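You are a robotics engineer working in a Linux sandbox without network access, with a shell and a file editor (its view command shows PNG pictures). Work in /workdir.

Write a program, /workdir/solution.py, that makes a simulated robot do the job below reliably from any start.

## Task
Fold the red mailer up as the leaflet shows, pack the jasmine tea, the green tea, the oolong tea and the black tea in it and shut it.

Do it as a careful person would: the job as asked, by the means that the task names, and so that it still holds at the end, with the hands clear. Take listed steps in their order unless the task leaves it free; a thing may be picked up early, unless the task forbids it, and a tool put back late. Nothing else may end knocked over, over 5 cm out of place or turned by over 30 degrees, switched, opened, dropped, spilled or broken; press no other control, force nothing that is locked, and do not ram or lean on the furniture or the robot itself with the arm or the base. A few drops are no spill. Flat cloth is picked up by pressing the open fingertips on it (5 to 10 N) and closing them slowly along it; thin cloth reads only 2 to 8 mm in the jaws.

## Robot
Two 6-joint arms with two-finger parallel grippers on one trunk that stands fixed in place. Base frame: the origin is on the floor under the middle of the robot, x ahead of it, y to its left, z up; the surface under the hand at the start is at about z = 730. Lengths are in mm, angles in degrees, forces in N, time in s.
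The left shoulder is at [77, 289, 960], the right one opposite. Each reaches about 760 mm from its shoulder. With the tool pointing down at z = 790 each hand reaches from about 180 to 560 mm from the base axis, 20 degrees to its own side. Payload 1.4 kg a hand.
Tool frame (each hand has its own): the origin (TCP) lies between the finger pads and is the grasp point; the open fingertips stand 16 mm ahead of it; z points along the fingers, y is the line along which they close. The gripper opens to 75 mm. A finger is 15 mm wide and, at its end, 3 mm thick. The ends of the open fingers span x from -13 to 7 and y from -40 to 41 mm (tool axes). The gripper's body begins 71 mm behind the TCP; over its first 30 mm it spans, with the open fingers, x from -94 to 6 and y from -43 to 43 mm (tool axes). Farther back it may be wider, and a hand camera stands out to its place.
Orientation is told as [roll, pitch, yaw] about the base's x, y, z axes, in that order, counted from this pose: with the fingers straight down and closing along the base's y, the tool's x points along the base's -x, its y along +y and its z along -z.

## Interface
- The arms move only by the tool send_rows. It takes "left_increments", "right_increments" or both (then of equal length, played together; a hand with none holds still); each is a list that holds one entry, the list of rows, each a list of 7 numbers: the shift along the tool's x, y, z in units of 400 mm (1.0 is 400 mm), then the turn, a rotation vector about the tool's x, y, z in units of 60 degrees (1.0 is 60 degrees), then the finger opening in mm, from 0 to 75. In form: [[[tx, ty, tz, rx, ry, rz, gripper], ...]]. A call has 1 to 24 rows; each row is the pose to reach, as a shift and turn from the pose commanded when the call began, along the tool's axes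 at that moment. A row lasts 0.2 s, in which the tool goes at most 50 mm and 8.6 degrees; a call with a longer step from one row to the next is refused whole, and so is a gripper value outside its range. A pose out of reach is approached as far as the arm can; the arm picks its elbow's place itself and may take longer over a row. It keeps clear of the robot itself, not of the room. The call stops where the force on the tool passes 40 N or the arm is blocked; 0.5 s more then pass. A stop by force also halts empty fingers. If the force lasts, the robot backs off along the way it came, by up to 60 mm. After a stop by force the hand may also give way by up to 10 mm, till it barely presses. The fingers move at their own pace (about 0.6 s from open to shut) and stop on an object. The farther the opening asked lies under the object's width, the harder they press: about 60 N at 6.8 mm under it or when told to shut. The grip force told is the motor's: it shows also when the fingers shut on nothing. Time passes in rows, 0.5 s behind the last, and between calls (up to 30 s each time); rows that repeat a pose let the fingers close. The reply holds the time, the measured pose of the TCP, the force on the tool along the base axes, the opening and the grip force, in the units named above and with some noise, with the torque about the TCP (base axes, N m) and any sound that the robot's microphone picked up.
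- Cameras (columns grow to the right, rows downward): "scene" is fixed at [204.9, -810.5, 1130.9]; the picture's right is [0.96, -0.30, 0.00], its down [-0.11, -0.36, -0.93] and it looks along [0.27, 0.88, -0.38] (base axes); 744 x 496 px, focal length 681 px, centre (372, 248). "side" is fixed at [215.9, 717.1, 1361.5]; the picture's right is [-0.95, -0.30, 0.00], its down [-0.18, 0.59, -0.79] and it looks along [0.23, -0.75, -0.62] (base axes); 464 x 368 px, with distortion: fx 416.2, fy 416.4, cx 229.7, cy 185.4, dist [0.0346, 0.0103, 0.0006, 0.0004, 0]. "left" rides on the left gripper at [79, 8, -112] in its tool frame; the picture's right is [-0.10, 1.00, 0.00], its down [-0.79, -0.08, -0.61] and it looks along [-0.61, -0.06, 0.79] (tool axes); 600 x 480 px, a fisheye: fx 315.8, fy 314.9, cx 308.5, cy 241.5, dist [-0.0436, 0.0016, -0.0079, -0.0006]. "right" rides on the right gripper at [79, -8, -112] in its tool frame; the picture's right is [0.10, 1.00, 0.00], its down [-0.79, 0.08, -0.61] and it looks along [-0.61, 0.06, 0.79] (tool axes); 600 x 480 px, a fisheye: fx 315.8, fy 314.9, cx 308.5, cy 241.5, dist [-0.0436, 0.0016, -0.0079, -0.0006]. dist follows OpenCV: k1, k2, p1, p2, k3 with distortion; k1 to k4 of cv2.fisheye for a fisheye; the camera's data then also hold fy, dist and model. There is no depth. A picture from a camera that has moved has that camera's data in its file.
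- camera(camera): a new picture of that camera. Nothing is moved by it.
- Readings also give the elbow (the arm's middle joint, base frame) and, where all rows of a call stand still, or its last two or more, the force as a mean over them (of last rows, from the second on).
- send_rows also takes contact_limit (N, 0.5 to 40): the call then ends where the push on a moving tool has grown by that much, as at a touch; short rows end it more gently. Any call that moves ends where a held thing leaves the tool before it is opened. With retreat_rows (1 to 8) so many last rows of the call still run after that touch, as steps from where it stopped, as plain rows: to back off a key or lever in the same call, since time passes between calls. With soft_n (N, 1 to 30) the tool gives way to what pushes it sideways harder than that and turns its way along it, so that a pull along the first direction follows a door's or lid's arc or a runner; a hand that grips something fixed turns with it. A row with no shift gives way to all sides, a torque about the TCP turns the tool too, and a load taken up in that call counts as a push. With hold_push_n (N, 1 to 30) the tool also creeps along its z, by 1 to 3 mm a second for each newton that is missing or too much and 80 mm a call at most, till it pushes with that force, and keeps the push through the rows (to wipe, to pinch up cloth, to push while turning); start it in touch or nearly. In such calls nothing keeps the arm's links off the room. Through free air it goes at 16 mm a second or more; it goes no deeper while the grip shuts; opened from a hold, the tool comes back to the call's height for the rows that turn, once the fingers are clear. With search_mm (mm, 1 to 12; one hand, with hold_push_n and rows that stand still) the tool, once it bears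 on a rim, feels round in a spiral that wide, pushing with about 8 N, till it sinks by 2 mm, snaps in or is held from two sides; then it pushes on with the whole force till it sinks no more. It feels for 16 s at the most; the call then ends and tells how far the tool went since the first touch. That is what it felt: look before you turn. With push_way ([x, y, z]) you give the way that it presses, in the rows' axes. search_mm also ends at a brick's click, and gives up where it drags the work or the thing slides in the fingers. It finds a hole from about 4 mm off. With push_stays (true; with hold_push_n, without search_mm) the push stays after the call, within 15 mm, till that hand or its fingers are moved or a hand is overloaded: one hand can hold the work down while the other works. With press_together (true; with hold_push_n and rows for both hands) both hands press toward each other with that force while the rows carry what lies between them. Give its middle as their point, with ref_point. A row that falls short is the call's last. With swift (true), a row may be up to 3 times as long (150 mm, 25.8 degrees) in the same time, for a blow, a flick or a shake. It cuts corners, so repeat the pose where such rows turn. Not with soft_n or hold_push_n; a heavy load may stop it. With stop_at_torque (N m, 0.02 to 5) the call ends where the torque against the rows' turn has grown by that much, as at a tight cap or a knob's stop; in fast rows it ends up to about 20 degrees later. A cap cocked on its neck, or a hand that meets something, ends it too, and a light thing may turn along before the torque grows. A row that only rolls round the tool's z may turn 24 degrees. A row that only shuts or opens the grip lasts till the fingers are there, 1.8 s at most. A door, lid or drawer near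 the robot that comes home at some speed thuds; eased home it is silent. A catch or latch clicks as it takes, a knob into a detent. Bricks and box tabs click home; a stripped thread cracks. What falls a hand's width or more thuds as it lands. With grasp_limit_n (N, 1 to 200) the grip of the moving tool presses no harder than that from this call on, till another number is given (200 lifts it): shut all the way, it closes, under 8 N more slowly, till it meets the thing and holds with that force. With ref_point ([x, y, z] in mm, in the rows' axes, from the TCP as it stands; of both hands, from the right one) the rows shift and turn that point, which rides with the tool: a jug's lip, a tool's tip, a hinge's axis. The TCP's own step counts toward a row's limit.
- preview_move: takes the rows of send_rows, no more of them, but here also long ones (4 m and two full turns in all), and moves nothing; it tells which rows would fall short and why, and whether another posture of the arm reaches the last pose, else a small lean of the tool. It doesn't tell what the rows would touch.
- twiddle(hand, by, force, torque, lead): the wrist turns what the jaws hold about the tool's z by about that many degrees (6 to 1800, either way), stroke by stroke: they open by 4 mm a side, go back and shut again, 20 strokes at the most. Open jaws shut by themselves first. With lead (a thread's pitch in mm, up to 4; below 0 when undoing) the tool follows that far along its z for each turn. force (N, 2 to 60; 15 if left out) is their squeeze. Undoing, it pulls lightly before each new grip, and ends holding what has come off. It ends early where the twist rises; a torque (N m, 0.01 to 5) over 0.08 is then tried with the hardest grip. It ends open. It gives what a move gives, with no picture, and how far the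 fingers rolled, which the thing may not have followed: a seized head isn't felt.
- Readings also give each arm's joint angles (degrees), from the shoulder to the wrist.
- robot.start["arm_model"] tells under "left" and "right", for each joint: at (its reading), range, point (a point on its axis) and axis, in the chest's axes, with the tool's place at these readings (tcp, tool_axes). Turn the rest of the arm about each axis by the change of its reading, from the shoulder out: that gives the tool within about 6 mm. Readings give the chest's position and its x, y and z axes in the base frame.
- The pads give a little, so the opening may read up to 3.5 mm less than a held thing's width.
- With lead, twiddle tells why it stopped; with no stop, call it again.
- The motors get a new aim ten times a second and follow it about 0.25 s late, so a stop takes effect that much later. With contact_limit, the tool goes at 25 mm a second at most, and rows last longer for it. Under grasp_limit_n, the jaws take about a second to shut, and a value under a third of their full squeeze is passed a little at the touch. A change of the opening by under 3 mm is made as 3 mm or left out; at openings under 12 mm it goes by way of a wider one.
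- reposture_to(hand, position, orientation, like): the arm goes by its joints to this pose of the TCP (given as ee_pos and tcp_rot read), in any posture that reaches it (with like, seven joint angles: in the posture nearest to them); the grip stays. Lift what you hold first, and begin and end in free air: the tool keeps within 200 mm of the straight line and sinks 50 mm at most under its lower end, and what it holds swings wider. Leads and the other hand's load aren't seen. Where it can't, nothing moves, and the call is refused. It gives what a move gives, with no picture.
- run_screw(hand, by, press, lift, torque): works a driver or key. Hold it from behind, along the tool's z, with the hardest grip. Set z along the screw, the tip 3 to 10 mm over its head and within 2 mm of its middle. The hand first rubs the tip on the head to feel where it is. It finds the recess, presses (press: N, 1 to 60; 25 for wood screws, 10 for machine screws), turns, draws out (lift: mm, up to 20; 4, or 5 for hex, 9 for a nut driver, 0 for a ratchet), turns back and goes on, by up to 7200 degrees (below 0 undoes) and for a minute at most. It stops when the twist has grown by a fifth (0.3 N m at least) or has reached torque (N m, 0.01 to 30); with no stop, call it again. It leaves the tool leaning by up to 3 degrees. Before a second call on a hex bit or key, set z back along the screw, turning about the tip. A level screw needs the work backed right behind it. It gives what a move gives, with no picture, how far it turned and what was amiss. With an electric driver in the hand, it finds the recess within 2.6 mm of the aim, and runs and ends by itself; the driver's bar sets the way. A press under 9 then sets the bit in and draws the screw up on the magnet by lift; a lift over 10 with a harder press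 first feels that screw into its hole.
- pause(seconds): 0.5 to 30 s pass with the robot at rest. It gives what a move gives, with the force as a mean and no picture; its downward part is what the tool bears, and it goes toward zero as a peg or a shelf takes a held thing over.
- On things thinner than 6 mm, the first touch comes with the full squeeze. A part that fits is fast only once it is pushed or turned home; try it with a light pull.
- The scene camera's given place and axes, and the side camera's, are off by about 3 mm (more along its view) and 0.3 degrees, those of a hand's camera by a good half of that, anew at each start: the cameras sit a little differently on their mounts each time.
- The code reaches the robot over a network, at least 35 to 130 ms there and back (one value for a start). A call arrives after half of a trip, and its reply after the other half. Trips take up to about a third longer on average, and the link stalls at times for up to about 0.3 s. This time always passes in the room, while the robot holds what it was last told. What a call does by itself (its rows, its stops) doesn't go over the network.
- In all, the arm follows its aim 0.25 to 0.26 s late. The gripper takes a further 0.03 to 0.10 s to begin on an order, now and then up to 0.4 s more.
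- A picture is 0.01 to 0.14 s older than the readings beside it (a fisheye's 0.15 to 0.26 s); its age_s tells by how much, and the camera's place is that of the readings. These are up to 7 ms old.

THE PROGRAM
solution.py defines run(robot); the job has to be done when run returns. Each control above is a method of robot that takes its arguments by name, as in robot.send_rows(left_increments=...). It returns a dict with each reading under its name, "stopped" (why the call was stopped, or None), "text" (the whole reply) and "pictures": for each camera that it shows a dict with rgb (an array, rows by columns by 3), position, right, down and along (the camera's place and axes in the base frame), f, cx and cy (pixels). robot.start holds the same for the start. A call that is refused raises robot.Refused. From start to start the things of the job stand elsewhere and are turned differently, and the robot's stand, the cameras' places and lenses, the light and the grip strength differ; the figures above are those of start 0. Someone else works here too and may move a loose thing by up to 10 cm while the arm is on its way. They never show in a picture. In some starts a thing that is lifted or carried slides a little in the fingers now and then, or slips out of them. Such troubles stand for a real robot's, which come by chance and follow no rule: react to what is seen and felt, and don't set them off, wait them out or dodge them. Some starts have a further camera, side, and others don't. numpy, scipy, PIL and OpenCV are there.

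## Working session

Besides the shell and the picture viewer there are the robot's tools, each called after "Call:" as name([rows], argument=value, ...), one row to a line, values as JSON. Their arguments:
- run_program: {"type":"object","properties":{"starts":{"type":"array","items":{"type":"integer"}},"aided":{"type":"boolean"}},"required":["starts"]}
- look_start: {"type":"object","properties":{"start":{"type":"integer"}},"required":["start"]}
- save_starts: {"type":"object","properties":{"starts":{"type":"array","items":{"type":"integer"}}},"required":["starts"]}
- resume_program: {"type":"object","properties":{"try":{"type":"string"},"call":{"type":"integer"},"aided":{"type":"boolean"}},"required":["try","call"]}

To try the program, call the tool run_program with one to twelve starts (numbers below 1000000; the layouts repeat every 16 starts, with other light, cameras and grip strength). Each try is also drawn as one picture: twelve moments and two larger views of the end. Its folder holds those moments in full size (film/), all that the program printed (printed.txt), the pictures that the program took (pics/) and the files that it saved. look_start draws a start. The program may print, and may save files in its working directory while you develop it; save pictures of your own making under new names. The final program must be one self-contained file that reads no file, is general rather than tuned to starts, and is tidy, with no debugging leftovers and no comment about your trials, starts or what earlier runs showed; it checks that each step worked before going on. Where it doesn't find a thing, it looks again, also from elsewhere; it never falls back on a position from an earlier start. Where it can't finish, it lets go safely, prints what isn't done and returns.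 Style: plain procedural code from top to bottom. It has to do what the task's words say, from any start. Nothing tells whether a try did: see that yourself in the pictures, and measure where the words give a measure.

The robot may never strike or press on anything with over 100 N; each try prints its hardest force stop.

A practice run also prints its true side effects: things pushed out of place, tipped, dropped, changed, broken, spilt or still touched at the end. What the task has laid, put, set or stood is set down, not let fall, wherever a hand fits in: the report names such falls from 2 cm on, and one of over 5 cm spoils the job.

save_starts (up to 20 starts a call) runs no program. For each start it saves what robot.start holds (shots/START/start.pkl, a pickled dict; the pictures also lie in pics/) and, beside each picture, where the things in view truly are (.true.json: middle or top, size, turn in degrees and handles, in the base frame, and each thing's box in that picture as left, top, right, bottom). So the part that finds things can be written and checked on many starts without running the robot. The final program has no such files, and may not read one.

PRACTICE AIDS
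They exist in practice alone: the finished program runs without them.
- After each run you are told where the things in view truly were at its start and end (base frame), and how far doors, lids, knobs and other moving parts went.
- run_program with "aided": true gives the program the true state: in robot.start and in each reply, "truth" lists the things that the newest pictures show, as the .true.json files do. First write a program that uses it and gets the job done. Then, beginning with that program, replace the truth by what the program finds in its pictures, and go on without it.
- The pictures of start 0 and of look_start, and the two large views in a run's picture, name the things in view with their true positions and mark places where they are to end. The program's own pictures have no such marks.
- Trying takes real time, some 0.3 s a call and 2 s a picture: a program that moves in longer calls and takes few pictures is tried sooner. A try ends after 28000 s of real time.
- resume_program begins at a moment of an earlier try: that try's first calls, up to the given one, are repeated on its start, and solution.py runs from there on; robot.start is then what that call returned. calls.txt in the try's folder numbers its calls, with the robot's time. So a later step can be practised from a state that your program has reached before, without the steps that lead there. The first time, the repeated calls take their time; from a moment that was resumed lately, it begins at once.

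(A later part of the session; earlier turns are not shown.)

```bash
cd /workdir; for k in 65 66; do sed -n '/## left_ears/,/## left_wall/p' runs/134_start$k/log.txt | cut -c1-210; done; echo; sed -n '/## right_ears/,$p' runs/130_start49*/log.txt | cut -c1-220 | head -70
```

```text
## left_ears call 258 t 388.1 real 526
swung r [  -0.8 -167.8   23.4] g 1.8 35.9 F [-5.1, 1.6, 3.8]  T 427 -4 19  rbe=-1 ri=57 rfe=-36 front=91 back=65
  sv 264 off [-7.  2.] 0.1 moved 6 1 q 0.95 1s back 64/65
lag [ 1.9 -0.4  3.3] l [-83.6 117.2  24. ] g 0.0 34.0 F [2.5, -5.8, -2.9]  T 426 -5 19  lfe=-36 rbe=-1 li=56 ri=57 rfe=-36 front=91
lag [-0.7 -4.6  0.5] l [-66.3 129.9  26.6] g 0.0 33.9 F [2.6, -2.1, -2.8]  T 426 -5 19  lfe=-9 rbe=-1 li=56 ri=57 rfe=-36 front=91
lag [ 1.6  1.9 -0.3] l [-51.7 124.8  27.3] g 0.0 34.6 F [-1.3, -1.1, 3.1]  T 426 -5 19  lfe=12 rbe=-1 li=56 ri=57 rfe=-36 front=91
lag [-1.5  0.2 -1.3] l [-32.7 120.2  28.1] g 0.0 34.2 F [-0.9, -1.2, -3.7]  T 426 -5 19  lfe=45 rbe=-1 li=56 ri=57 rfe=-36 lbe=-1
lag [-1.5  0.9 -0.5] l [-21.  106.7  27.1] g 0.0 34.3 F [-5.3, 1.3, 2.8]  T 426 -5 19  lfe=76 rbe=-1 li=56 ri=57 rfe=-36 lbe=-1
lag [ 12.8 -11.3   2. ] l [-30.5 102.3  24.6] g 0.0 34.8 F [-7.2, 3.6, 4.6]  T 427 -5 19  lfe=80 rbe=-1 li=56 ri=57 rfe=-36 lbe=-1
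lag [-4.4  8.2 -2.2] l [-17.1  64.   28.8] g 0.0 33.9 F [-3.8, 2.9, 2.2]  T 429 -5 19  lfe=129 rbe=-1 ri=58 rfe=-36 front=82 lbe=-1
lag [-1.6  2.  -0.7] l [-32.5  55.6  27.4] g 0.0 33.6 F [-3.9, 3.6, 2.1]  T 429 -5 19  lfe=150 rbe=-1 ri=58 rfe=-36 front=82 lbe=-1
lag [ 1.1 -0.9 -0.4] l [-47.   53.2  27.3] g 0.0 33.6 F [-0.1, 1.2, 1.4]  T 429 -5 19  lfe=168 rbe=-1 li=56 ri=58 rfe=-36 front=81
lag [-0.4  1.   2.1] l [-45.4  51.2  24.8] g 0.0 34.3 F [-2.7, 2.8, 1.3]  T 429 -5 19  lfe=167 rbe=-1 li=56 ri=58 rfe=-36 front=81
over l [-45.4  51.2  24.8] g 0.0 34.3 F [-2.7, 2.8, 1.3]  T 429 -5 19  lfe=167 rbe=-1 li=56 ri=58 rfe=-36 front=81
  sv 281 off [-6.  3.] -0.6 moved 4 1 q 0.92 1s front 80/81? lfe 90/90
lag [-0.8 -1.2  2.4] l [ 72.  126.2  25.7] g 0.0 34.2 F [5.9, 2.8, -3.8]  T 429 -5 19  rbe=-1 li=56 ri=58 rfe=-36 lbe=8
lag [-2.1 -1.5  1.4] l [ 56.8 122.7  34.6] g 0.0 34.1 F [5.5, 2.6, -3.8]  T 428 -6 19 1 rbe=-1 li=56 ri=58 rfe=-36 lbe=21
lag [ 2.2  1.5 -1.5] l [ 39.9 107.2  43.5] g 0.0 34.6 F [5.0, 1.3, -3.9]  T 428 -6 19 5 ro=2 lfe=90 lo=-2 li=56 ri=60 rfe=-36 lbe=52
lag [ 0.7  2.6 -1.7] l [36.3 88.4 46.2] g 0.0 34.2 F [5.1, -0.4, -3.7]  T 428 -6 19  lfe=90 li=56 ri=57 rfe=-36 lbe=96
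lag [-0.4 -1.3 -0.2] l [40.6 74.4 43.1] g 0.0 34.2 F [-5.0, 3.6, 2.7]  T 428 -6 19  lfe=90 ri=57 rfe=-36 back=59 lbe=118
lag [ 0.6 -0.2 -0.3] l [50.3 59.5 38.1] g 0.0 34.1 F [-4.4, 4.3, 2.4]  T 428 -6 19  lfe=90 rbe=-1 ri=57 rfe=-36 back=53 lbe=142
lag [-1.7 -0.4  1.1] l [62.5 54.6 31.9] g 0.0 34.2 F [-3.9, 4.2, 3.4]  T 428 -6 19  lfe=90 ri=57 rfe=-36 back=50 lbe=162
lag [-1.2 -2.5  0.3] l [62.1 56.7 32.8] g 0.0 33.8 F [0.7, 1.0, -4.2]  T 428 -6 19  lfe=90 rbe=-1 ri=57 rfe=-36 back=50 lbe=161
over l [62.1 56.7 32.8] g 0.0 33.8 F [0.7, 1.0, -4.2]  T 428 -6 19  lfe=90 rbe=-1 ri=57 rfe=-36 back=50 lbe=161
  sv 297 off [-8.  3.] -0.3 moved 3 0 q 0.90 1s back 49/50? lbe 102/87
## right_ears call 297 t 443.5 real 617
swung r [  -1.3 -174.    25.1] g 1.8 36.3 F [4.9, -2.4, 1.9]  T 432 1 9  lfe=90 rbe=-1 ri=58 rfe=-34 front=81 back=50
  sv 304 off [-8.  1.] -0.1 moved 5 1 q 0.89 1s lbe 102/87 li 57/56
took l [-12.2 171.5  26.5] g 1.8 35.7 F [-2.8, 0.7, 0.7]  T 432 1 9  lfe=90 rbe=-1 li=56 ri=58 rfe=-34 lbe=87
swung l [-11.2 168.2  25.7] g 1.8 36.0 F [-4.7, -2.5, 2.5]  T 430 24 -14  lfe=90 li=56 ri=58 front=81 back=50 lbe=86
  sv 317 off [-8. -1.] 0.0 moved 6 1 q 0.93 1s back 49/50 lbe 102/86
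lag [-0.8  2.7  2.7] r [  79.3 -127.6   19.8] g 0.0 17.1 F [6.8, -1.6, -3.5]  T 429 25 -14  lfe=90 rbe=4 li=56 ri=58 lbe=86
lag [-1.1  0.9 -0.2] r [  66.8 -123.1   33.7] g 0.0 16.3 F [6.6, -1.0, -3.5]  T 429 25 -14 2 lfe=90 lo=2 rbe=14 li=56 ri=58 lbe=86
lag [1.2 0.2 0.2] r [  54.1 -112.3   42.3] g 0.0 16.5 F [6.0, -1.6, -3.7]  T 429 25 -14 3 lfe=90 lo=2 rbe=36 li=56 ri=58 lbe=86
lag [ 0.3 -0.5  1.3] r [ 49.3 -96.2  46.1] g 0.0 16.2 F [5.9, 0.4, -4.3]  T 429 25 -14 3 lfe=90 lo=3 rbe=76 li=56 ri=58 lbe=86
lag [ 1.9 -1.7  1.4] r [ 47.  -84.7  46.6] g 0.0 16.8 F [4.2, -0.1, -2.4]  T 429 25 -14  lfe=90 rbe=105 li=56 ri=58 back=61
lag [1.7 0.5 1.7] r [ 48.7 -77.9  45.1] g 0.0 17.0 F [-3.6, -2.4, 1.0]  T 429 25 -14  lfe=90 rbe=117 li=56 ri=58 back=57
lag [ 0.7  0.2 -1.5] r [ 49.6 -77.6  48.2] g 0.0 16.1 F [-0.9, -1.6, -3.9]  T 429 25 -14  lfe=90 rbe=117 li=56 ri=58 back=57
over r [ 49.6 -77.6  48.2] g 0.0 16.1 F [-0.9, -1.6, -3.9]  T 429 25 -14  lfe=90 rbe=117 li=56 ri=58 back=57
  sv 331 off [-8. -2.] -0.3 moved 2 0 q 0.94 1s back 57/57? lbe 102/86 rbe 62/62
lag [2.  0.3 2.2] r [ -88.  -117.1   20. ] g 0.0 16.6 F [3.0, 6.2, -2.4]  T 429 25 -14  lfe=90 li=56 ri=58 rfe=-34 front=81 lbe=86
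lag [1.1 5.8 0.5] r [ -72.7 -131.2   24.2] g 0.0 16.7 F [1.6, 5.0, -3.1]  T 429 25 -14  lfe=90 li=56 ri=58 rfe=-14 front=82 lbe=86
lag [-0.1 -3.3  0.1] r [ -54.9 -123.4   27.5] g 0.0 16.2 F [-1.4, 1.4, 3.5]  T 429 25 -14  lfe=90 rbe=62 li=56 ri=58 rfe=12 lbe=86
lag [-0.   1.   0.6] r [ -39.2 -121.3   29.8] g 0.0 16.7 F [-2.3, 0.4, -5.2]  T 429 25 -14  lfe=90 rbe=62 li=56 ri=58 rfe=35 lbe=86
lag [-1.8 -2.3 -2.2] r [ -26.  -105.3   34.5] g 0.0 16.5 F [-5.4, -2.3, 2.9]  T 429 25 -14  lfe=90 rbe=62 li=56 ri=58 rfe=74 lbe=86
lag [-0.9 -2.4 -0.8] r [-22.2 -88.6  34. ] g 0.0 16.9 F [-6.8, -1.4, 1.9]  T 429 25 -14  lfe=90 rbe=62 li=56 ri=58 rfe=103 front=86
lag [1.9 1.6 1.1] r [-28.7 -73.8  31.4] g 0.0 16.4 F [-4.0, -4.5, 1.6]  T 429 25 -14  lfe=90 rbe=62 li=56 ri=58 rfe=126 front=80
lag [ 3.5  0.5 -0.2] r [-42.7 -58.2  30.5] g 0.0 16.5 F [-4.4, -4.1, 2.2]  T 429 25 -14  lfe=90 rbe=62 li=56 ri=58 rfe=152 front=75
lag [1.9 2.4 0.5] r [-52.6 -54.7  27.8] g 0.0 17.1 F [-3.6, -2.6, 1.2]  T 429 25 -14  lfe=90 rbe=62 li=56 rfe=165 front=72 lbe=86
lag [1.7 1.9 0.9] r [-52.4 -54.1  27.4] g 0.0 16.1 F [-3.6, -3.3, 1.4]  T 429 25 -14  lfe=90 rbe=62 li=56 rfe=165 front=72 lbe=86
over r [-52.4 -54.1  27.4] g 0.0 16.1 F [-3.6, -3.3, 1.4]  T 429 25 -14  lfe=90 rbe=62 li=56 rfe=165 front=72 lbe=86
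  sv 349 off [-7. -3.] -0.3 moved 2 0 q 0.90 1s front 72/72? lbe 102/86 rfe 91/90
lag [0.6 1.3 1.3] r [-67.1 -41.3  43.5] g 0.0 16.4 F [-2.6, -1.5, -2.7]  T 429 25 -14  lfe=90 rbe=62 li=56 rfe=90 front=81 lbe=86
lag [3.9 2.  2.4] r [-57.2 -42.   43.6] g 0.0 16.9 F [-6.2, -6.5, 0.9]  T 430 25 -14  lfe=90 rbe=62 li=56 rfe=90 front=92 lbe=86
lag [3.5 2.3 1.3] r [-56.8 -42.3  44.6] g 0.0 16.5 F [-6.2, -5.2, 0.2]  T 430 25 -14  lfe=90 rbe=62 li=56 rfe=90 front=92 lbe=86
over r [-56.8 -42.3  44.6] g 0.0 16.5 F [-6.2, -5.2, 0.2]  T 430 25 -14  lfe=90 rbe=62 li=56 rfe=90 front=92 lbe=86
## left_wall call 356 t 528.9 real 754
## left_ears call 262 t 397.8 real 534
swung r [   0.2 -169.7   22.5] g 1.6 51.5 F [-4.8, 1.8, 3.1]  T 423 -5 19  rfe=-34 ri=58 front=90 rbe=-1 back=63 lw=2
  sv 268 off [-3. -1.] 0.2 moved 5 1 q 0.97 1s back 63/63
lag [ 2.6 -1.5  3.5] l [-84.5 118.3  23.6] g 0.0 37.5 F [2.8, -4.5, -2.0]  T 422 -5 19  rfe=-34 ri=58 front=90 rbe=-1 lfe=-34 li=57
lag [-0.9 -3.7  0.3] l [-66.3 129.1  26.7] g 0.0 37.5 F [1.8, -4.8, -3.1]  T 422 -5 19  rfe=-34 ri=58 front=90 rbe=-1 lfe=-8 li=57
lag [2.5 1.4 1. ] l [-52.9 125.2  26. ] g 0.0 37.5 F [-1.8, -1.7, 3.2]  T 422 -5 19  rfe=-34 ri=58 front=90 rbe=-1 lfe=11 li=57
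lag [-2.9 -0.4 -1.4] l [-31.5 120.8  28.4] g 0.0 37.5 F [-1.6, 0.4, -4.2]  T 422 -5 19  rfe=-34 ri=58 rbe=-1 lfe=45 li=57 lbe=-1
lag [-2.1  2.  -2. ] l [-20.7 105.6  28.9] g 0.0 37.9 F [-6.1, 2.2, 2.3]  T 422 -5 19  rfe=-34 ri=58 rbe=-1 lfe=76 li=57 lbe=-1
lag [ 0.4  2.9 -0.1] l [-18.3  88.1  27. ] g 0.0 37.1 F [-5.8, 0.4, 1.5]  T 422 -5 19  rfe=-34 ri=58 rbe=-1 lfe=103 li=57 lbe=-1
lag [ 1.5 -0.4 -0.3] l [-23.3  72.6  27.2] g 0.0 37.8 F [-4.6, 3.3, 2.5]  T 422 -5 19  rfe=-34 ri=58 front=81 lfe=124 li=57 lbe=-1
lag [ 3.9 -1.6  0.2] l [-38.3  59.2  26.7] g 0.0 37.3 F [-5.0, 2.9, 1.7]  T 422 -5 19  rfe=-34 ri=58 front=81 rbe=-1 lfe=151 li=57
lag [ 0.8 -2.4  0.8] l [-46.8  54.6  26.2] g 0.0 38.0 F [-3.0, 3.0, 1.1]  T 422 -5 19  rfe=-34 ri=58 front=81 rbe=-1 lfe=163 li=57
lag [ 0.6 -1.4  1.7] l [-46.7  53.6  25.3] g 0.0 37.0 F [-4.7, 3.6, 1.8]  T 422 -5 19  rfe=-34 ri=58 front=81 rbe=-1 lfe=163 li=57
over l [-46.7  53.6  25.3] g 0.0 37.0 F [-4.7, 3.6, 1.8]  T 422 -5 19  rfe=-34 ri=58 front=81 rbe=-1 lfe=163 li=57
  sv 285 off [-3.  1.] 0.2 moved 2 0 q 0.91 1s front 80/81? lfe 89/88
lag [-2.1 -0.8  4.3] l [ 73.8 125.8  23.5] g 0.0 37.6 F [5.6, 2.2, -3.3]  T 422 -5 19  rfe=-34 ri=58 rbe=-1 li=57 lbe=8 lw=2
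lag [-1.8 -2.1  0.5] l [ 57.2 123.2  35.5] g 0.0 37.3 F [6.1, 2.8, -4.3]  T 422 -5 19 1 rfe=-34 ri=58 rbe=-1 li=57 lbe=21 lw=2
lag [ 4.3  0.6 -1.3] l [ 38.6 108.1  43.6] g 0.0 37.3 F [4.2, 1.1, -2.9]  T 422 -5 19 4 rfe=-33 ro=2 ri=60 lfe=88 lo=-2 li=56 lbe=56 lw=2
lag [ 0.1  2.4 -0.7] l [37.6 88.6 45.5] g 0.0 37.6 F [4.1, -0.5, -2.8]  T 422 -5 19 2 rfe=-33 ri=58 lfe=88 lo=-2 li=56 lbe=92 lw=2
lag [-0.7  0.8 -2.6] l [41.6 72.3 45.8] g 0.0 37.4 F [-3.7, 3.0, 3.4]  T 422 -5 19  rfe=-33 ri=58 back=59 lfe=88 lbe=117 lw=2
lag [-1.   0.7 -0.7] l [52.6 58.6 38.6] g 0.0 37.6 F [-3.6, 4.0, 2.3]  T 422 -5 19  rfe=-33 ri=58 rbe=-1 back=52 lfe=88 lbe=141 lw=2
lag [ 0.2 -1.   0.9] l [61.3 55.2 32. ] g 0.0 37.4 F [-4.5, 3.6, 2.0]  T 422 -5 19  rfe=-33 ri=58 rbe=-1 back=50 lfe=88 lbe=157 lw=2
lag [-0.2 -1.3  0.7] l [61.6 55.5 32.2] g 0.0 37.6 F [-3.8, 3.4, 1.9]  T 422 -5 19  rfe=-33 ri=58 rbe=-1 back=50 lfe=88 lbe=156 lw=2
over l [61.6 55.5 32.2] g 0.0 37.6 F [-3.8, 3.4, 1.9]  T 422 -5 19  rfe=-33 ri=58 rbe=-1 back=50 lfe=88 lbe=156 lw=2
  sv 301 off [-4. -1.] 0.4 moved 2 0 q 0.98 1s back 50/50? lbe 86/85
## right_ears call 301 t 452.4 real 619
swung r [  -1.6 -172.6   23.9] g 1.6 51.4 F [4.0, -1.9, 0.1]  T 425 3 10  rfe=-32 ri=58 front=81 rbe=-1 back=50 li=56
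  sv 308 off [-2. -0.] -0.1 moved 4 1 q 0.93 1s li 57/56
took l [-11.8 171.8  26.4] g 1.6 52.5 F [-1.8, 0.2, 0.5]  T 425 3 10  rfe=-32 ri=58 rbe=-1 lfe=88 li=57 lbe=85
swung l [-10.1 168.   25.2] g 1.6 52.5 F [-6.1, -2.6, 4.1]  T 425 25 -15  ri=58 front=81 back=50 lfe=88 li=56 lbe=85 lw=2
  sv 321 off [-0. -2.] 0.6 moved 8 1 q 0.90 1s back 49/50
lag [-1.9  0.8  4.1] r [  80.3 -125.7   18.5] g 0.0 18.3 F [6.1, -0.6, -3.3]  T 424 25 -15  ri=58 rbe=4 lfe=88 li=56 lbe=85
lag [-0.9  1.7 -1.3] r [  66.5 -124.    34.9] g 0.0 18.6 F [6.2, -1.3, -4.4]  T 424 25 -15 2 ri=58 rbe=11 lfe=88 lo=2 li=56 lbe=85
lag [1.6 1.  0. ] r [  53.5 -113.1   42.5] g 0.0 18.6 F [5.4, -0.9, -2.5]  T 424 25 -15 3 ri=58 rbe=35 lfe=88 lo=2 li=56 lbe=85
lag [ 1.3 -0.9  1.4] r [ 48.1 -95.8  46.1] g 0.0 18.3 F [4.4, -0.7, -3.5]  T 424 25 -15 3 ri=58 rbe=79 lfe=88 lo=2 li=56 lbe=85
lag [-0.4 -2.  -0. ] r [ 49.3 -84.4  47.9] g 0.0 18.1 F [4.5, -0.6, -2.0]  T 424 25 -15  ri=58 rbe=106 back=59 lfe=88 li=56
lag [-2.6 -1.5 -2.6] r [ 52.8 -75.9  49.4] g 0.0 17.6 F [-1.4, -2.8, 2.7]  T 424 25 -15  ri=58 rbe=119 back=54 lfe=88 li=56
lag [2.1 2.7 1.8] r [ 48.2 -80.1  45. ] g 0.0 18.3 F [1.5, -0.7, 1.7]  T 424 25 -15  ri=58 rbe=112 back=54 lfe=88 li=56
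over r [ 48.2 -80.1  45. ] g 0.0 18.3 F [1.5, -0.7, 1.7]  T 424 25 -15  ri=58 rbe=112 back=54 lfe=88 li=56
  sv 335 off [-3. -2.] 0.4 moved 3 0 q 0.89 1s back 55/54? rbe 61/61
lag [ 0.7 -0.4  2.4] r [ -86.7 -116.4   19.8] g 0.0 18.2 F [3.2, 6.5, -2.6]  T 424 25 -15  rfe=-31 ri=58 front=81 lfe=88 li=56 lbe=85
lag [0.8 4.6 0.2] r [ -72.4 -129.9   24.5] g 0.0 18.6 F [2.0, 4.2, -2.0]  T 424 25 -15  rfe=-11 ri=58 front=81 lfe=88 li=56 lbe=85
lag [-0.7 -0.   1. ] r [ -54.2 -126.6   26.6] g 0.0 18.1 F [-1.3, 2.1, 3.0]  T 424 25 -15  rfe=12 ri=58 rbe=61 lfe=88 li=56 lbe=85
lag [-1.3 -1.2 -2.7] r [ -37.8 -119.2   33. ] g 0.0 18.4 F [-1.5, -0.3, -3.6]  T 424 25 -15 1 rfe=38 ri=58 rbe=61 lfe=88 li=56 lbe=85
lag [-2.1 -0.5 -0.6] r [ -25.6 -107.1   32.8] g 0.0 18.7 F [-5.3, -2.4, 2.1]  T 424 25 -15  rfe=70 ri=58 rbe=61 lfe=88 li=56 lbe=85
lag [-1.  -2.4 -0.4] r [-21.9 -88.6  33.5] g 0.0 17.7 F [-5.8, -1.8, 2.0]  T 424 25 -15  rfe=102 ri=58 front=86 rbe=61 lfe=88 li=56
lag [5.1 0.2 1.7] r [-31.9 -72.4  30.7] g 0.0 18.2 F [-4.6, -4.4, 2.2]  T 424 25 -15  rfe=129 ri=58 front=78 rbe=61 lfe=88 li=56
lag [3.3 0.6 0.3] r [-42.5 -58.3  29.9] g 0.0 18.0 F [-4.8, -3.0, 1.6]  T 424 25 -15  rfe=152 ri=58 front=74 rbe=61 lfe=88 li=56
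lag [2.7 2.2 1.5] r [-53.3 -54.4  26.8] g 0.0 18.3 F [-3.0, -3.8, 2.0]  T 424 25 -15  rfe=168 front=72 rbe=61 lfe=88 li=56 lbe=85
lag [1.8 1.  0.2] r [-52.5 -53.3  28.1] g 0.0 17.9 F [-3.6, -3.6, 1.2]  T 424 25 -15  rfe=166 front=72 rbe=61 lfe=88 li=56 lbe=85
over r [-52.5 -53.3  28.1] g 0.0 17.9 F [-3.6, -3.6, 1.2]  T 424 25 -15  rfe=166 front=72 rbe=61 lfe=88 li=56 lbe=85
  sv 353 off [-2. -3.] 0.3 moved 2 0 q 0.89 1s front 72/72? rfe 91/90
lag [-1.4  1.2  2.1] r [-65.1 -41.2  42.7] g 0.0 18.7 F [-1.8, -1.0, -3.2]  T 424 25 -15  rfe=90 front=82 rbe=61 lfe=88 li=56 lbe=85
lag [4.  2.4 2.7] r [-57.3 -42.4  43.3] g 0.0 18.6 F [-6.5, -5.4, 2.3]  T 424 25 -15  rfe=90 front=92 rbe=61 lfe=88 li=56 lbe=85
lag [3.6 2.  0.3] r [-56.9 -42.   45.6] g 0.0 17.8 F [-7.6, -5.2, 1.0]  T 424 25 -15 1 rfe=90 front=92 rbe=61 lfe=88 li=56 lbe=85
over r [-56.9 -42.   45.6] g 0.0 17.8 F [-7.6, -5.2, 1.0]  T 424 25 -15 1 rfe=90 front=92 rbe=61 lfe=88 li=56 lbe=85
## left_wall call 360 t 536.4 real 753

## right_ears call 301 t 450.4 real 0
swung r [   0.3 -174.8   24.1] g 1.8 35.5 F [5.6, -3.9, 2.6]  T 436 1 8  lfe=91 front=80 rfe=-31 ri=59 rbe=-2 back=50
  sv 308 off [-8.  1.] -0.6 moved 10 3 q 0.83 1s li 57/56
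took l [-11.2 171.3  25.5] g 1.8 35.8 F [0.3, 0.1, 1.0]  T 437 1 8  lfe=91 li=56 lbe=86 rfe=-31 ri=59 rbe=-1
swung l [-11.  168.7  24.5] g 1.8 35.9 F [-4.7, -3.7, 3.7]  T 429 25 -14  lfe=91 li=56 front=80 lbe=86 ri=59 lw=15 back=50
  sv 321 off [-7. -1.] -0.4 moved 5 1 q 0.94 1s front 84/80 back 48/50
aim [  83. -124.   18.] err [-2. -5. -7.] ff [0. 0. 0.] holder [-2. -3. -3.]  T 428 25 -14  lfe=91 li=55 lbe=86 ri=59 rbe=3
aim [  79. -125.   22.] err [-1. -6. -8.] ff [0. 0. 0.] holder [-1. -3. -3.]  T 428 25 -14  lfe=91 li=55 lbe=86 ri=59 rbe=4
aim [  71. -119.   36.] err [-1. -8. -7.] ff [-0.3  0.1  0.3] holder [-1. -3. -3.]  T 428 26 -14 3 lfe=91 lo=3 li=55 lbe=86 ri=59 rbe=13
aim [  67. -118.   40.] err [ 1. -8. -7.] ff [-0.3  0.2  0.3] holder [-1. -3. -3.]  T 428 26 -14 3 lfe=91 lo=3 li=55 lbe=86 ri=59 rbe=17
aim [  58. -109.   47.] err [ 7. -4. -2.] ff [-0.3  0.4  0.3] holder [-2. -3. -3.]  T 424 26 -16 4 lfe=91 lo=4 li=56 lbe=86 rt=1 ri=67 rbe=17
aim [  55. -105.   50.] err [ 3. -3. -5.] ff [-0.3  0.5  0.3] holder [-2. -3. -3.]  T 424 26 -15 3 lfe=91 lo=3 li=56 lbe=86 rt=1 ri=63 rbe=16
aim [ 49. -99.  52.] err [-0. -6. -7.] ff [-0.2  0.7  0.2] holder [-2. -3. -3.]  T 424 26 -15 4 lfe=91 lo=4 li=55 lbe=86 rt=1 ri=63 rbe=28
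aim [ 48. -93.  53.] err [ 4. -6. -4.] ff [-0.1  0.8  0.1] holder [-2. -3. -3.]  T 424 26 -15 4 lfe=91 lo=4 li=55 lbe=86 rt=1 ri=63 rbe=31
aim [ 46. -81.  53.] err [ 9. -8. -4.] ff [ 0.1  0.9 -0.1] holder [-2. -3. -3.]  T 425 26 -15 5 lfe=91 lo=5 li=55 lbe=86 rt=1 ri=63 rbe=40 rw=-2
aim [ 43. -70.  51.] err [ 17. -14.  -3.] ff [ 0.3  0.9 -0.3] holder [-2. -3. -3.]  T 425 27 -15 6 lfe=91 lo=6 li=56 rt=1 ri=63 rbe=51 rw=-5 back=88
aim [ 36. -64.  50.] err [ 23. -20.  -3.] ff [ 0.3  0.9 -0.3] holder [-2. -3. -3.]  T 425 27 -15 6 lfe=91 lo=6 li=56 rt=1 ri=63 rbe=55 rw=-4 back=88
over r [ 59.2 -84.   46.7] g 0.0 7.7 F [3.0, -7.1, 3.4]  T 425 27 -15 6 lfe=91 lo=6 li=56 rt=1 ri=63 rbe=55 rw=-4 back=88
aim [ 43. -84.  49.] err [10. -4. -1.] ff [ 0.   0.7 -0. ] holder [-2. -2. -3.]  T 424 27 -16 5 lfe=91 lo=4 li=56 lbe=86 rt=1 ri=63 rbe=38 rw=-3
aim [  52. -103.   46.] err [ 3. -2. -3.] ff [-0.1  0.4  0.1] holder [-2. -2. -3.]  T 424 26 -16  lfe=91 li=55 lbe=86 rt=1 ri=63 rbe=29 rw=-2
  sv 340 off [-7.  3.] -0.4 moved 6 2 q 0.92 1s back 67/88? rbe 18/25
aim [  66. -125.   31.] err [-0. -4. -6.] ff [0. 0. 0.] holder [-2. -2. -3.]  T 424 26 -16  lfe=91 li=55 lbe=86 rt=1 ri=63 rbe=25 rw=-2
aim [  60. -124.   33.] err [ 0. -4. -7.] ff [0. 0. 0.] holder [-2. -2. -3.]  T 424 26 -16  lfe=91 li=56 lbe=86 rt=1 ri=62 rbe=25 rw=-2
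aim [  51. -116.   43.] err [-3. -4. -8.] ff [-0.3  0.3  0.1] holder [-2. -2. -3.]  T 424 26 -16 1 lfe=91 li=56 lbe=86 rt=1 ri=62 rbe=45 rw=-2
aim [  46. -113.   44.] err [-1. -4. -7.] ff [-0.4  0.4  0.2] holder [-2. -2. -3.]  T 424 26 -16 1 lfe=91 lo=1 li=56 lbe=86 rt=1 ri=62 rbe=52 rw=-2
aim [  40. -103.   48.] err [-3. -3. -7.] ff [-0.3  0.6  0.1] holder [-2. -2. -3.]  T 424 26 -16 2 lfe=91 lo=2 li=56 rfe=-31 rt=1 ri=62 rbe=73 rw=-2
aim [ 38. -98.  49.] err [-1. -2. -7.] ff [-0.2  0.7  0.1] holder [-2. -2. -3.]  T 424 26 -16 1 lfe=91 li=56 rfe=-31 rt=1 ri=62 rbe=84 rw=-2
aim [ 36. -88.  51.] err [-2. -2. -7.] ff [-0.   0.9  0. ] holder [-2. -2. -3.]  T 424 26 -16  lfe=91 li=56 rfe=-31 rt=1 ri=62 rbe=101 rw=-2
aim [ 36. -84.  51.] err [-2. -4. -8.] ff [ 0.1  0.9 -0. ] holder [-2. -2. -3.]  T 424 26 -16  lfe=91 li=56 rt=1 ri=62 rbe=105 rw=-2 back=64
aim [ 38. -74.  51.] err [-1. -3. -7.] ff [ 0.4  0.9 -0.2] holder [-2. -3. -3.]  T 424 26 -16  lfe=91 li=56 rt=1 ri=62 rbe=119 rw=-2 back=62
aim [ 38. -74.  50.] err [ 1. -1. -5.] ff [ 0.4  0.9 -0.2] holder [-2. -3. -3.]  T 424 26 -16  lfe=91 li=56 rt=1 ri=62 rbe=120 rw=-2 back=61
over r [ 38.8 -75.7  45.2] g 0.0 8.3 F [-1.3, 0.0, 3.4]  T 424 26 -16  lfe=91 li=56 rt=1 ri=62 rbe=120 rw=-2 back=61
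aim [ 35. -90.  46.] err [ 2. -2. -3.] ff [ 0.   0.7 -0. ] holder [-2. -3. -3.]  T 424 26 -16  lfe=91 li=56 rfe=-31 rt=1 ri=62 rbe=99 rw=-2
aim [  38. -103.   43.] err [ 1. -3. -5.] ff [-0.1  0.4  0.1] holder [-2. -3. -3.]  T 424 26 -16  lfe=91 li=56 rfe=-31 rt=1 ri=62 rbe=77 rw=-1
  sv 358 off [-7.  3.] -0.4 moved 0 0 q 0.91 1s back 59/61? rbe 59/63
aim [ -88. -113.   24.] err [-1. -1. -5.] ff [0. 0. 0.] holder [-2. -3. -3.]  T 424 26 -16  lfe=91 li=56 front=81 lbe=86 rfe=-31 rt=1 ri=62
aim [ -84. -117.   24.] err [-2. -2. -6.] ff [0. 0. 0.] holder [-2. -3. -3.]  T 424 26 -16  lfe=91 li=56 front=81 lbe=86 rfe=-31 rt=1 ri=62
aim [ -74. -122.   30.] err [ -4. -11.  -7.] ff [0. 0. 0.] holder [-2. -3. -3.]  T 424 26 -16  lfe=91 li=56 front=81 lbe=86 rfe=-20 rt=1 ri=62
aim [ -69. -124.   30.] err [-2. -6. -7.] ff [0. 0. 0.] holder [-2. -3. -3.]  T 424 26 -16  lfe=91 li=56 front=81 lbe=86 rfe=-12 rt=1 ri=62
aim [ -57. -122.   33.] err [ -4. -11.  -9.] ff [0.1 0.  0. ] holder [-2. -3. -3.]  T 424 26 -16  lfe=91 li=56 lbe=86 rt=1 ri=62 rbe=63
aim [ -51. -121.   34.] err [-3. -6. -8.] ff [0.3 0.1 0. ] holder [-2. -3. -3.]  T 424 26 -16  lfe=91 li=56 lbe=86 rfe=11 rt=1 ri=62 rbe=63
aim [ -40. -117.   36.] err [-2. -8. -9.] ff [0.4 0.2 0. ] holder [-2. -3. -3.]  T 424 26 -16  lfe=91 li=56 lbe=86 rfe=28 rt=1 ri=62 rbe=63
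aim [ -35. -114.   37.] err [-3. -6. -8.] ff [0.4 0.3 0. ] holder [-2. -3. -3.]  T 424 26 -16  lfe=91 li=56 lbe=86 rfe=39 rt=1 ri=62 rbe=63
aim [ -26. -106.   38.] err [ 7. -2. -2.] ff [0.4 0.5 0. ] holder [-2. -3. -3.]  T 424 26 -15  lfe=91 li=56 lbe=86 rfe=79 rt=1 ri=62 rbe=63
aim [ -22. -101.   38.] err [-1. -4. -5.] ff [0.3 0.6 0. ] holder [-2. -3. -3.]  T 424 26 -15  lfe=91 li=56 lbe=86 rfe=84 rt=1 ri=62 rbe=63
aim [-20. -92.  36.] err [ -4. -12.  -6.] ff [0.1 0.8 0. ] holder [-2. -3. -3.]  T 425 26 -15  lfe=91 li=56 lbe=86 rfe=85 rt=1 ri=62 rbe=63
aim [-20. -86.  36.] err [ -7. -15.  -7.] ff [0.  0.8 0. ] holder [-2. -2. -3.]  T 425 26 -15  lfe=91 li=56 front=92 rfe=89 rt=1 ri=62 rbe=63
aim [-16. -65.  37.] err [ -7. -30.  -8.] ff [-0.3  0.9 -0. ] holder [-1.  0. -3.]  T 429 31 -15  lfe=91 li=56 front=92 rfe=89 rt=1 ri=62 rbe=63
aim [-19. -59.  37.] err [ -6. -36.  -7.] ff [-0.5  0.9 -0. ] holder [-1.  0. -3.]  T 429 32 -15  lfe=91 li=56 front=92 rfe=89 rt=1 ri=62 rbe=63
aim [-29. -43.  34.] err [  2. -40.  -4.] ff [-0.8  0.7 -0.1] holder [ 1. 11. -2.]  T 433 43 -15  lfe=91 li=58 lbe=86 rfe=89 ro=1 rt=1 ri=62 rbe=63
aim [-33. -38.  33.] err [  7. -44.  -4.] ff [-1.   0.6 -0.1] holder [ 1. 11. -2.]  T 433 43 -15  lfe=91 li=58 lbe=86 rfe=89 ro=1 rt=1 ri=62 rbe=63
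aim [-51. -32.  30.] err [ 11. -41.  -0.] ff [-1.3  0.3 -0.1] holder [ 4. 17. -2.]  T 427 52 -18  lfe=91 lt=-1 li=60 lbe=86 rfe=89 ro=2 rt=1 ri=62 rbe=63
aim [-54. -33.  28.] err [ 13. -40.   1.] ff [-1.3  0.3 -0.1] holder [ 4. 18. -2.]  T 427 52 -18  lfe=91 lt=-1 li=60 lbe=86 rfe=89 ro=2 rt=1 ri=62 rbe=63
over r [-40.6 -72.8  29.4] g 0.0 7.8 F [3.9, -16.3, 19.2]  T 427 52 -18  lfe=91 lt=-1 li=60 lbe=86 rfe=89 ro=2 rt=1 ri=62 rbe=63
aim [-41. -47.  29.] err [  1. -27.   1.] ff [-0.9  0.5 -0.1] holder [ 4. 18. -2.]  T 427 52 -18  lfe=91 lt=-1 li=60 lbe=86 rfe=89 ro=2 rt=1 ri=62 rbe=63
aim [-30. -61.  30.] err [ -5. -15.  -2.] ff [-0.5  0.6 -0. ] holder [ 4. 18. -2.]  T 428 52 -18  lfe=91 lt=-1 li=60 lbe=86 rfe=89 ro=1 rt=1 ri=62 rbe=63
aim [-22. -78.  31.] err [-2. -5. -9.] ff [-0.2  0.5 -0. ] holder [ 3. 17. -3.]  T 432 48 -16  lfe=91 lt=-1 li=60 lbe=86 rfe=83 rt=1 ri=62 rbe=63
  sv 386 off [-6. -2.] -0.1 moved 19 0 q 0.77 1s front 79/92? rfe 76/52
TROUBLE the mailer has slid in the left hand [('right_ears', 1756), ('fold_front_ear', 1639), ('fold', 1167), ('survey', 1027)] T 434 47 -16  lfe=91 li=60 lbe=86 rfe=52 rt=1 ri=62 rbe=63
  sv 406 off [-7. -3.] 0.1 moved 2 0 q 0.96 3s front 91/91 back 60/61 lid 1/-1 tuck 3/0 lfe 91/91 lbe 85/86 lo 0/0? li 59/60 lw 15/15 rfe 53/52 rbe 63/63 ro 1/0 ri 63/62 rw -0/-1
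  sv 410 off [-6. -3.] 0.0 moved 1 0 q 0.95 1s li 59/60
took l [-10.8 172.5  27.2] g 1.8 36.0 F [-2.2, 0.0, 0.8]  T 435 47 -15 1 lfe=91 li=59 front=91 lbe=86 lw=15 back=61
swung l [ -9.9 174.5  25.9] g 1.8 36.2 F [5.8, 3.0, 0.1]  T 428 34 -14  lfe=91 li=60 front=91 lbe=86 ri=62 lw=15 back=61
  sv 419 off [-6. -1.] -0.7 moved 5 0 q 0.91 1s back 60/61
aim [ -31. -118.   27.] err [4. 1. 1.] ff [0. 0. 0.] holder [-1.  4. -3.]  T 428 34 -14  lfe=91 li=59 lbe=86 rfe=55 rt=1 ri=62 rbe=63
aim [ -27. -114.   26.] err [-1. -2. -1.] ff [0. 0. 0.] holder [-1.  4. -3.]  T 428 34 -14  lfe=91 li=60 lbe=86 rfe=59 rt=1 ri=62 rbe=63
aim [ -20. -102.   27.] err [7. 1. 3.] ff [ 0.1  0.4 -0. ] holder [-1.  4. -3.]  T 428 34 -14  lfe=91 li=60 lbe=86 rfe=86 rt=1 ri=62 rbe=63
aim [-18. -96.  27.] err [-1. -2. -0.] ff [ 0.1  0.6 -0. ] holder [-1.  4. -3.]  T 429 34 -14  lfe=91 li=60 lbe=86 rfe=91 rt=1 ri=62 rbe=63
aim [-17. -83.  27.] err [-1.  2.  1.] ff [-0.1  0.8  0. ] holder [-1.  4. -3.]  T 429 34 -14  lfe=91 li=60 front=85 rfe=111 rt=1 ri=62 rbe=63
aim [-18. -76.  27.] err [-1.  0. -0.] ff [-0.3  0.9  0. ] holder [-1.  4. -3.]  T 429 34 -14  lfe=91 li=60 front=83 rfe=119 rt=1 ri=62 rbe=63
```

```bash
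cd /workdir; sed -n 1,75p src/b_model.py; sed -n '/^def scan_mailer/,/^def find_blank/p' src/d_see.py | head -120
```

```text
# ---------------------------------------------------------------- the mailer
# Its frame has the origin under the middle of the floor, x toward the lid and z up.
# A panel is (parent, point of its crease, direction away from the crease, outline when flat).

def mailer_panels():
    def whole(half):
        return half + [(u, -v) for u, v in half[::-1]]

    panels = {
        'floor': (None, None, None, whole([(-56, 92), (56, 92)])),
        'front': ('floor', (-56, 0), (-1, 0), whole([(-56, 90), (-114.5, 90), (-114.5, 10), (-111.5, 7), (-104.5, 2)])),
        'back': ('floor', (56, 0), (1, 0), whole([(56, 90), (114.7, 90)])),
        'lid': ('back', (114.7, 0), (1, 0), whole([(114.7, 83.3), (224, 83.3)])),
        'tuck': ('lid', (224, 0), (1, 0), whole([(224, 78.5), (258, 78.5), (265, 77), (272, 72.5), (276, 66), (277.5, 58)]))}
    ear = [(59, 89), (112.5, 89), (111, 116), (97, 141.3), (62, 141.3), (59, 138)]
    wing = [(118.5, 82), (120, 93), (125, 103), (135, 114), (148, 123.5), (163, 132.5), (202.5, 132.5), (218.5, 84), (218.5, 82)]
    for side, g in SIDE.items():
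        for name, parent, crease, outline in (
                ('front ear', 'front', 89, [(-u, v) for u, v in ear]),
                ('back ear', 'back', 89, ear),
                ('outer', 'floor', 92, [(-57, 92), (57, 92), (57, 150.5), (-57, 150.5)]),
                ('top', side + ' outer', 150.5, [(-55, 150.5), (55, 150.5), (55, 156.3), (-55, 156.3)]),
                ('inner', side + ' top', 156.3, [(-53.5, 156.3), (53.5, 156.3), (50.7, 213.3), (-50.7, 213.3)]),
                ('wing', 'lid', 82, wing)):
            panels[f'{side} {name}'] = (parent, (0, g * crease), (0, g), [(u, g * v) for u, v in outline])
    return panels


def flat_maps():
    """Maps of the flat blank, a pixel to the mm: which panel lies there, and how far each panel is."""
    label = np.full((900, 900), 255, np.uint8)
    far = []
    for k, panel in enumerate(PANELS.values()):
        mask = np.zeros((900, 900), np.uint8)
        cv2.fillPoly(mask, [np.int32((np.array(panel[3])[:, ::-1] + 450) * 16)], 1, shift=4)
        label[mask > 0] = k
        far.append(cv2.distanceTransform(1 - mask, cv2.DIST_L2, 5))
    return label, np.array(far)


def rim_points():
    """Points round every panel: panel number, place, outward normal, and whether the card is cut there."""
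    out = []
    for k, panel in enumerate(PANELS.values()):
        A = np.array(panel[3], float)
        B = np.roll(A, -1, 0)
        sense = np.sign((A[:, 0] * B[:, 1] - A[:, 1] * B[:, 0]).sum())
        for a, b in zip(A, B):
            count = int(norm(b - a) / 5)
            n = np.array([b[1] - a[1], a[0] - b[0]]) * sense / norm(b - a)
            for t in (np.arange(count) + .5) / max(count, 1):
                p = a + (b - a) * t
                out.append([k, *p, 1, *n, 0, LABEL[tuple(np.int32(p + n * 1.4 + 450.5))] in (255, k)])
    out = np.array(out)
    return out[:, 0].astype(int), out[:, 1:4], out[:, 4:7], out[:, 7] > 0


PANELS = mailer_panels()
NAMES = list(PANELS)
LABEL, FAR = flat_maps()
RIM_PANEL, RIM_POINT, RIM_NORMAL, RIM_CUT = rim_points()
CREASE = dict(front=1.8, tuck=1.7, ear=.52, wing=1.05)  # N mm to the degree
TEA = np.array([46., 70, 20])
# Colours as tint() gives them, counted from the table's: mean and spread.
TABLE_TINT = (0, 0, -.1), (.028, .04, .3)
TEA_TINT = {'jasmine tea': ((-.08, .115, .17), (.055, .06, .3)), 'green tea': ((-.5, -.22, -.2), (.18, .22, .7)),
            'oolong tea': ((-.46, .62, -.4), (.18, .2, .7)), 'black tea': ((.04, -.05, -1.3), (.2, .22, .3))}


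def folded(angles):
    """For each panel the transform from the flat blank to where these crease angles put it."""
    out = {}
    for name, (parent, p, d, _) in PANELS.items():
        out[name] = out[parent] if parent else np.eye(4)
def scan_mailer(views, box, angles, unsure, span):
    """A coarse search far and wide for the place and crease angles that make the panels cover the red, each in an even shade."""
    fans = [fan(v, box, 290 + span) for v in views]
    data = np.vstack(fans)
    red, shade, every = data[:, 6], data[:, 7], np.arange(len(NAMES))
    source = np.repeat(np.arange(len(views)) * len(NAMES), [len(f) for f in fans])

    def cost(panel, depth):
        on = np.isfinite(depth)
        group, weight, here = (source + panel)[on], red[on], shade[on]
        trust = weight
        for _ in range(2):
            mean = np.bincount(group, trust * here) / (np.bincount(group, trust) + 1e-9)
            odd = 1 - np.exp(-((here - mean[group]) / .16) ** 2)
            trust = weight * (1.02 - odd)
        return red[~on].sum() + (1 - weight + .5 * weight * odd).sum()

    def hits(place, folds, panels):
        run = runs(apply(inv(place), data[:, :3]), data[:, 3:6] @ place[:3, :3], folds, panels)
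        return panels[run.argmin(0)], run.min(0)

    def best_place(guesses, steps):
        folds = folded(bent)

        def placed(M):
            return cost(*hits(M, folds, every)) + min(60, np.sum(np.divide(apart(box, M), (5, 2)) ** 2) * 3), M

        least, place = min(map(placed, guesses), key=lambda pair: pair[0])
        for step in steps:
            moves = [rigid(g * step * d) for d in (X, Y) for g in (-1, 1)] + [rigid(0, turn(Z, g * step / 3)) for g in (-1, 1)]
            for _ in range(8):
                value, M = min((placed(place @ move) for move in moves), key=lambda pair: pair[0])
                if value >= least:
                    break
                least, place = value, M
        return place

    bent, shifts = dict(angles), np.arange(-span, span + 1, 40)
    guesses = [box @ rigid([x, y, 0], turn(Z, yaw)) for x in shifts for y in shifts for yaw in shifts[::3] / 5]
    place = best_place(guesses, (24, 12, 4))
    for name in [*sorted(unsure, key=unsure.get, reverse=True), *(n for n in unsure if unsure[n] > 3)]:
        moving = np.array([k for k, n in enumerate(NAMES) if name in lineage(n)])
        panel, depth = hits(place, folded(bent), np.setdiff1d(every, moving))
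        sizes = (4, 8, 13, *range(20, 200, 9)) if unsure[name] > 3 else range(14, 200, 12)
        low = -50 if 'ear' in name else -30 if 'wing' in name else -8
        high = 150 if 'inner' in name else 125 if name == 'front' else 106
        changes = np.array([0] + [g * k for k in sizes for g in (-1, 1) if low < angles.get(name, 0) + g * k < high])
        costs = []
        for change in changes:
            own, near = hits(place, folded({**bent, name: angles.get(name, 0) + change}), moving)
            costs.append(cost(np.where(near < depth, own, panel), np.minimum(near, depth)))
        best = np.argmin(costs + np.minimum((changes / unsure[name]) ** 2 * 2, 120 / unsure[name]))
        bent[name] = angles.get(name, 0) + changes[best]
    return best_place([place], (12, 4)), bent


def rim_in(folds, panel, points):
    return np.einsum('nij,nj->ni', folds[panel, :3, :3], points) + folds[panel, :3, 3]


def visible_rims(view, camera, box, folds):
    """The rim points that this view should show, as outlines against the background or as cut edges before other card."""
    local = inv(box) @ camera
    eye, axes = local[:3, 3], folds[RIM_PANEL, :3, :3]
    place = rim_in(folds, RIM_PANEL, RIM_POINT)
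    ray = place - eye
    depth = norm(ray, axis=1)[:, None]
    outward = np.einsum('nij,nj->ni', axes, RIM_NORMAL)
    across = np.cross(ray, np.cross(outward, axes[:, :, 2]))
    across /= norm(across, axis=1)[:, None] + 1e-9
    across *= np.where((across * outward).sum(1) < 0, -1, 1)[:, None] * depth / view.picture['f']
    facing = -(ray * axes[:, :, 2]).sum(1) / depth[:, 0]
    behind = np.minimum(cast(eye, ray + 4 * across, folds), cast(eye, ray + 8 * across, folds))
    seen = (cast(eye, ray, folds) > 1 - 3 / depth[:, 0]) & in_view(view.picture, project(view.picture, local, place))
    seen &= ~hidden(camera[:3, 3], apply(box, place), view.balls, 2)
    outline = seen & np.isinf(behind) & np.isfinite(cast(eye, ray - 4 * across, folds))
    ridge = seen & ~outline & RIM_CUT & (behind > 1 + 8 / depth[:, 0]) & (-(ray * outward).sum(1) > .4 * depth[:, 0])
    ridge &= depth[:, 0] < 1.1 * view.picture['f']
    k = np.flatnonzero(outline | ridge)
    points = RIM_POINT[k] + (np.sign(facing[k]) * outline[k])[:, None] * Z
    pixels = project(view.picture, local, rim_in(folds, RIM_PANEL[k], points))
    middle = project(view.picture, local, place[k])
    along = project(view.picture, local, place[k] + np.cross(outward, axes[:, :, 2])[k]) - middle
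    normal = along[:, ::-1] * [1, -1] / (norm(along, axis=1)[:, None] + 1e-9)
    normal *= np.sign(((project(view.picture, local, place[k] + across[k]) - middle) * normal).sum(1))[:, None]
    return SimpleNamespace(panel=RIM_PANEL[k], points=points, pixels=pixels, normal=normal, ridge=ridge[k],
                           spacing=np.minimum(1, norm(along, axis=1)))


def match_rims(view, rims, reach):
    """Search up to reach pixels across each rim for where it really is."""
    steps = np.arange(-reach - 3, reach + 3.1, .5)
    across = rims.pixels[:, None] + rims.normal[:, None] * steps[None, :, None]
    red, strength = sample(view.red, across), sample(view.strength, across)
    inside, outside = strength[:, :-12], strength[:, 12:]
    drop = (strength[:, 4:-8] - strength[:, 8:-4]) / (np.abs(inside) + 10)
    drop *= red[:, :-12] * (1 - np.minimum(red[:, 10:-2], red[:, 12:]))
    dip = (np.minimum(inside, outside) - strength[:, 6:-6]) / (np.abs(inside + outside) / 2 + 10) * red[:, :-12] * red[:, 12:]
    score = np.where(rims.ridge[:, None], dip, drop)
    best = (score * np.exp(-.5 * (steps[6:-6] / reach) ** 2)).argmax(1)
    rows = np.arange(len(best))
    near = np.clip(best[:, None] + np.arange(-2, 3), 0, score.shape[1] - 1)
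    weight = np.maximum(score[rows[:, None], near], 0) ** 2 + 1e-9
    rims.found = score[rows, best] > .14
    rims.target = rims.pixels + rims.normal * ((steps[6:-6][near] * weight).sum(1) / weight.sum(1))[:, None]


def fit_mailer(views, box, angles, place_sd, angle_sd, camera_sd, reaches):
    """Fit the mailer's place, the named crease angles and a small error of each camera to the rims in the pictures."""
    names = list(angle_sd)
    sd = np.r_[place_sd, list(angle_sd.values()), np.tile(np.repeat([camera_sd[0], np.radians(camera_sd[1])], 3), len(views))]
    shared = 3 + len(names)

    def state(x):
        x = x * sd
        return (rigid([x[0], x[1], 0]) @ box @ rigid([0, 0, 0], turn(Z, x[2])),
                {**angles, **{n: angles.get(n, 0) + d for n, d in zip(names, x[3:])}},
                [v.camera @ twist(x[shared + 6 * i:shared + 6 * i + 6]) for i, v in enumerate(views)])

    def misses(x):
```

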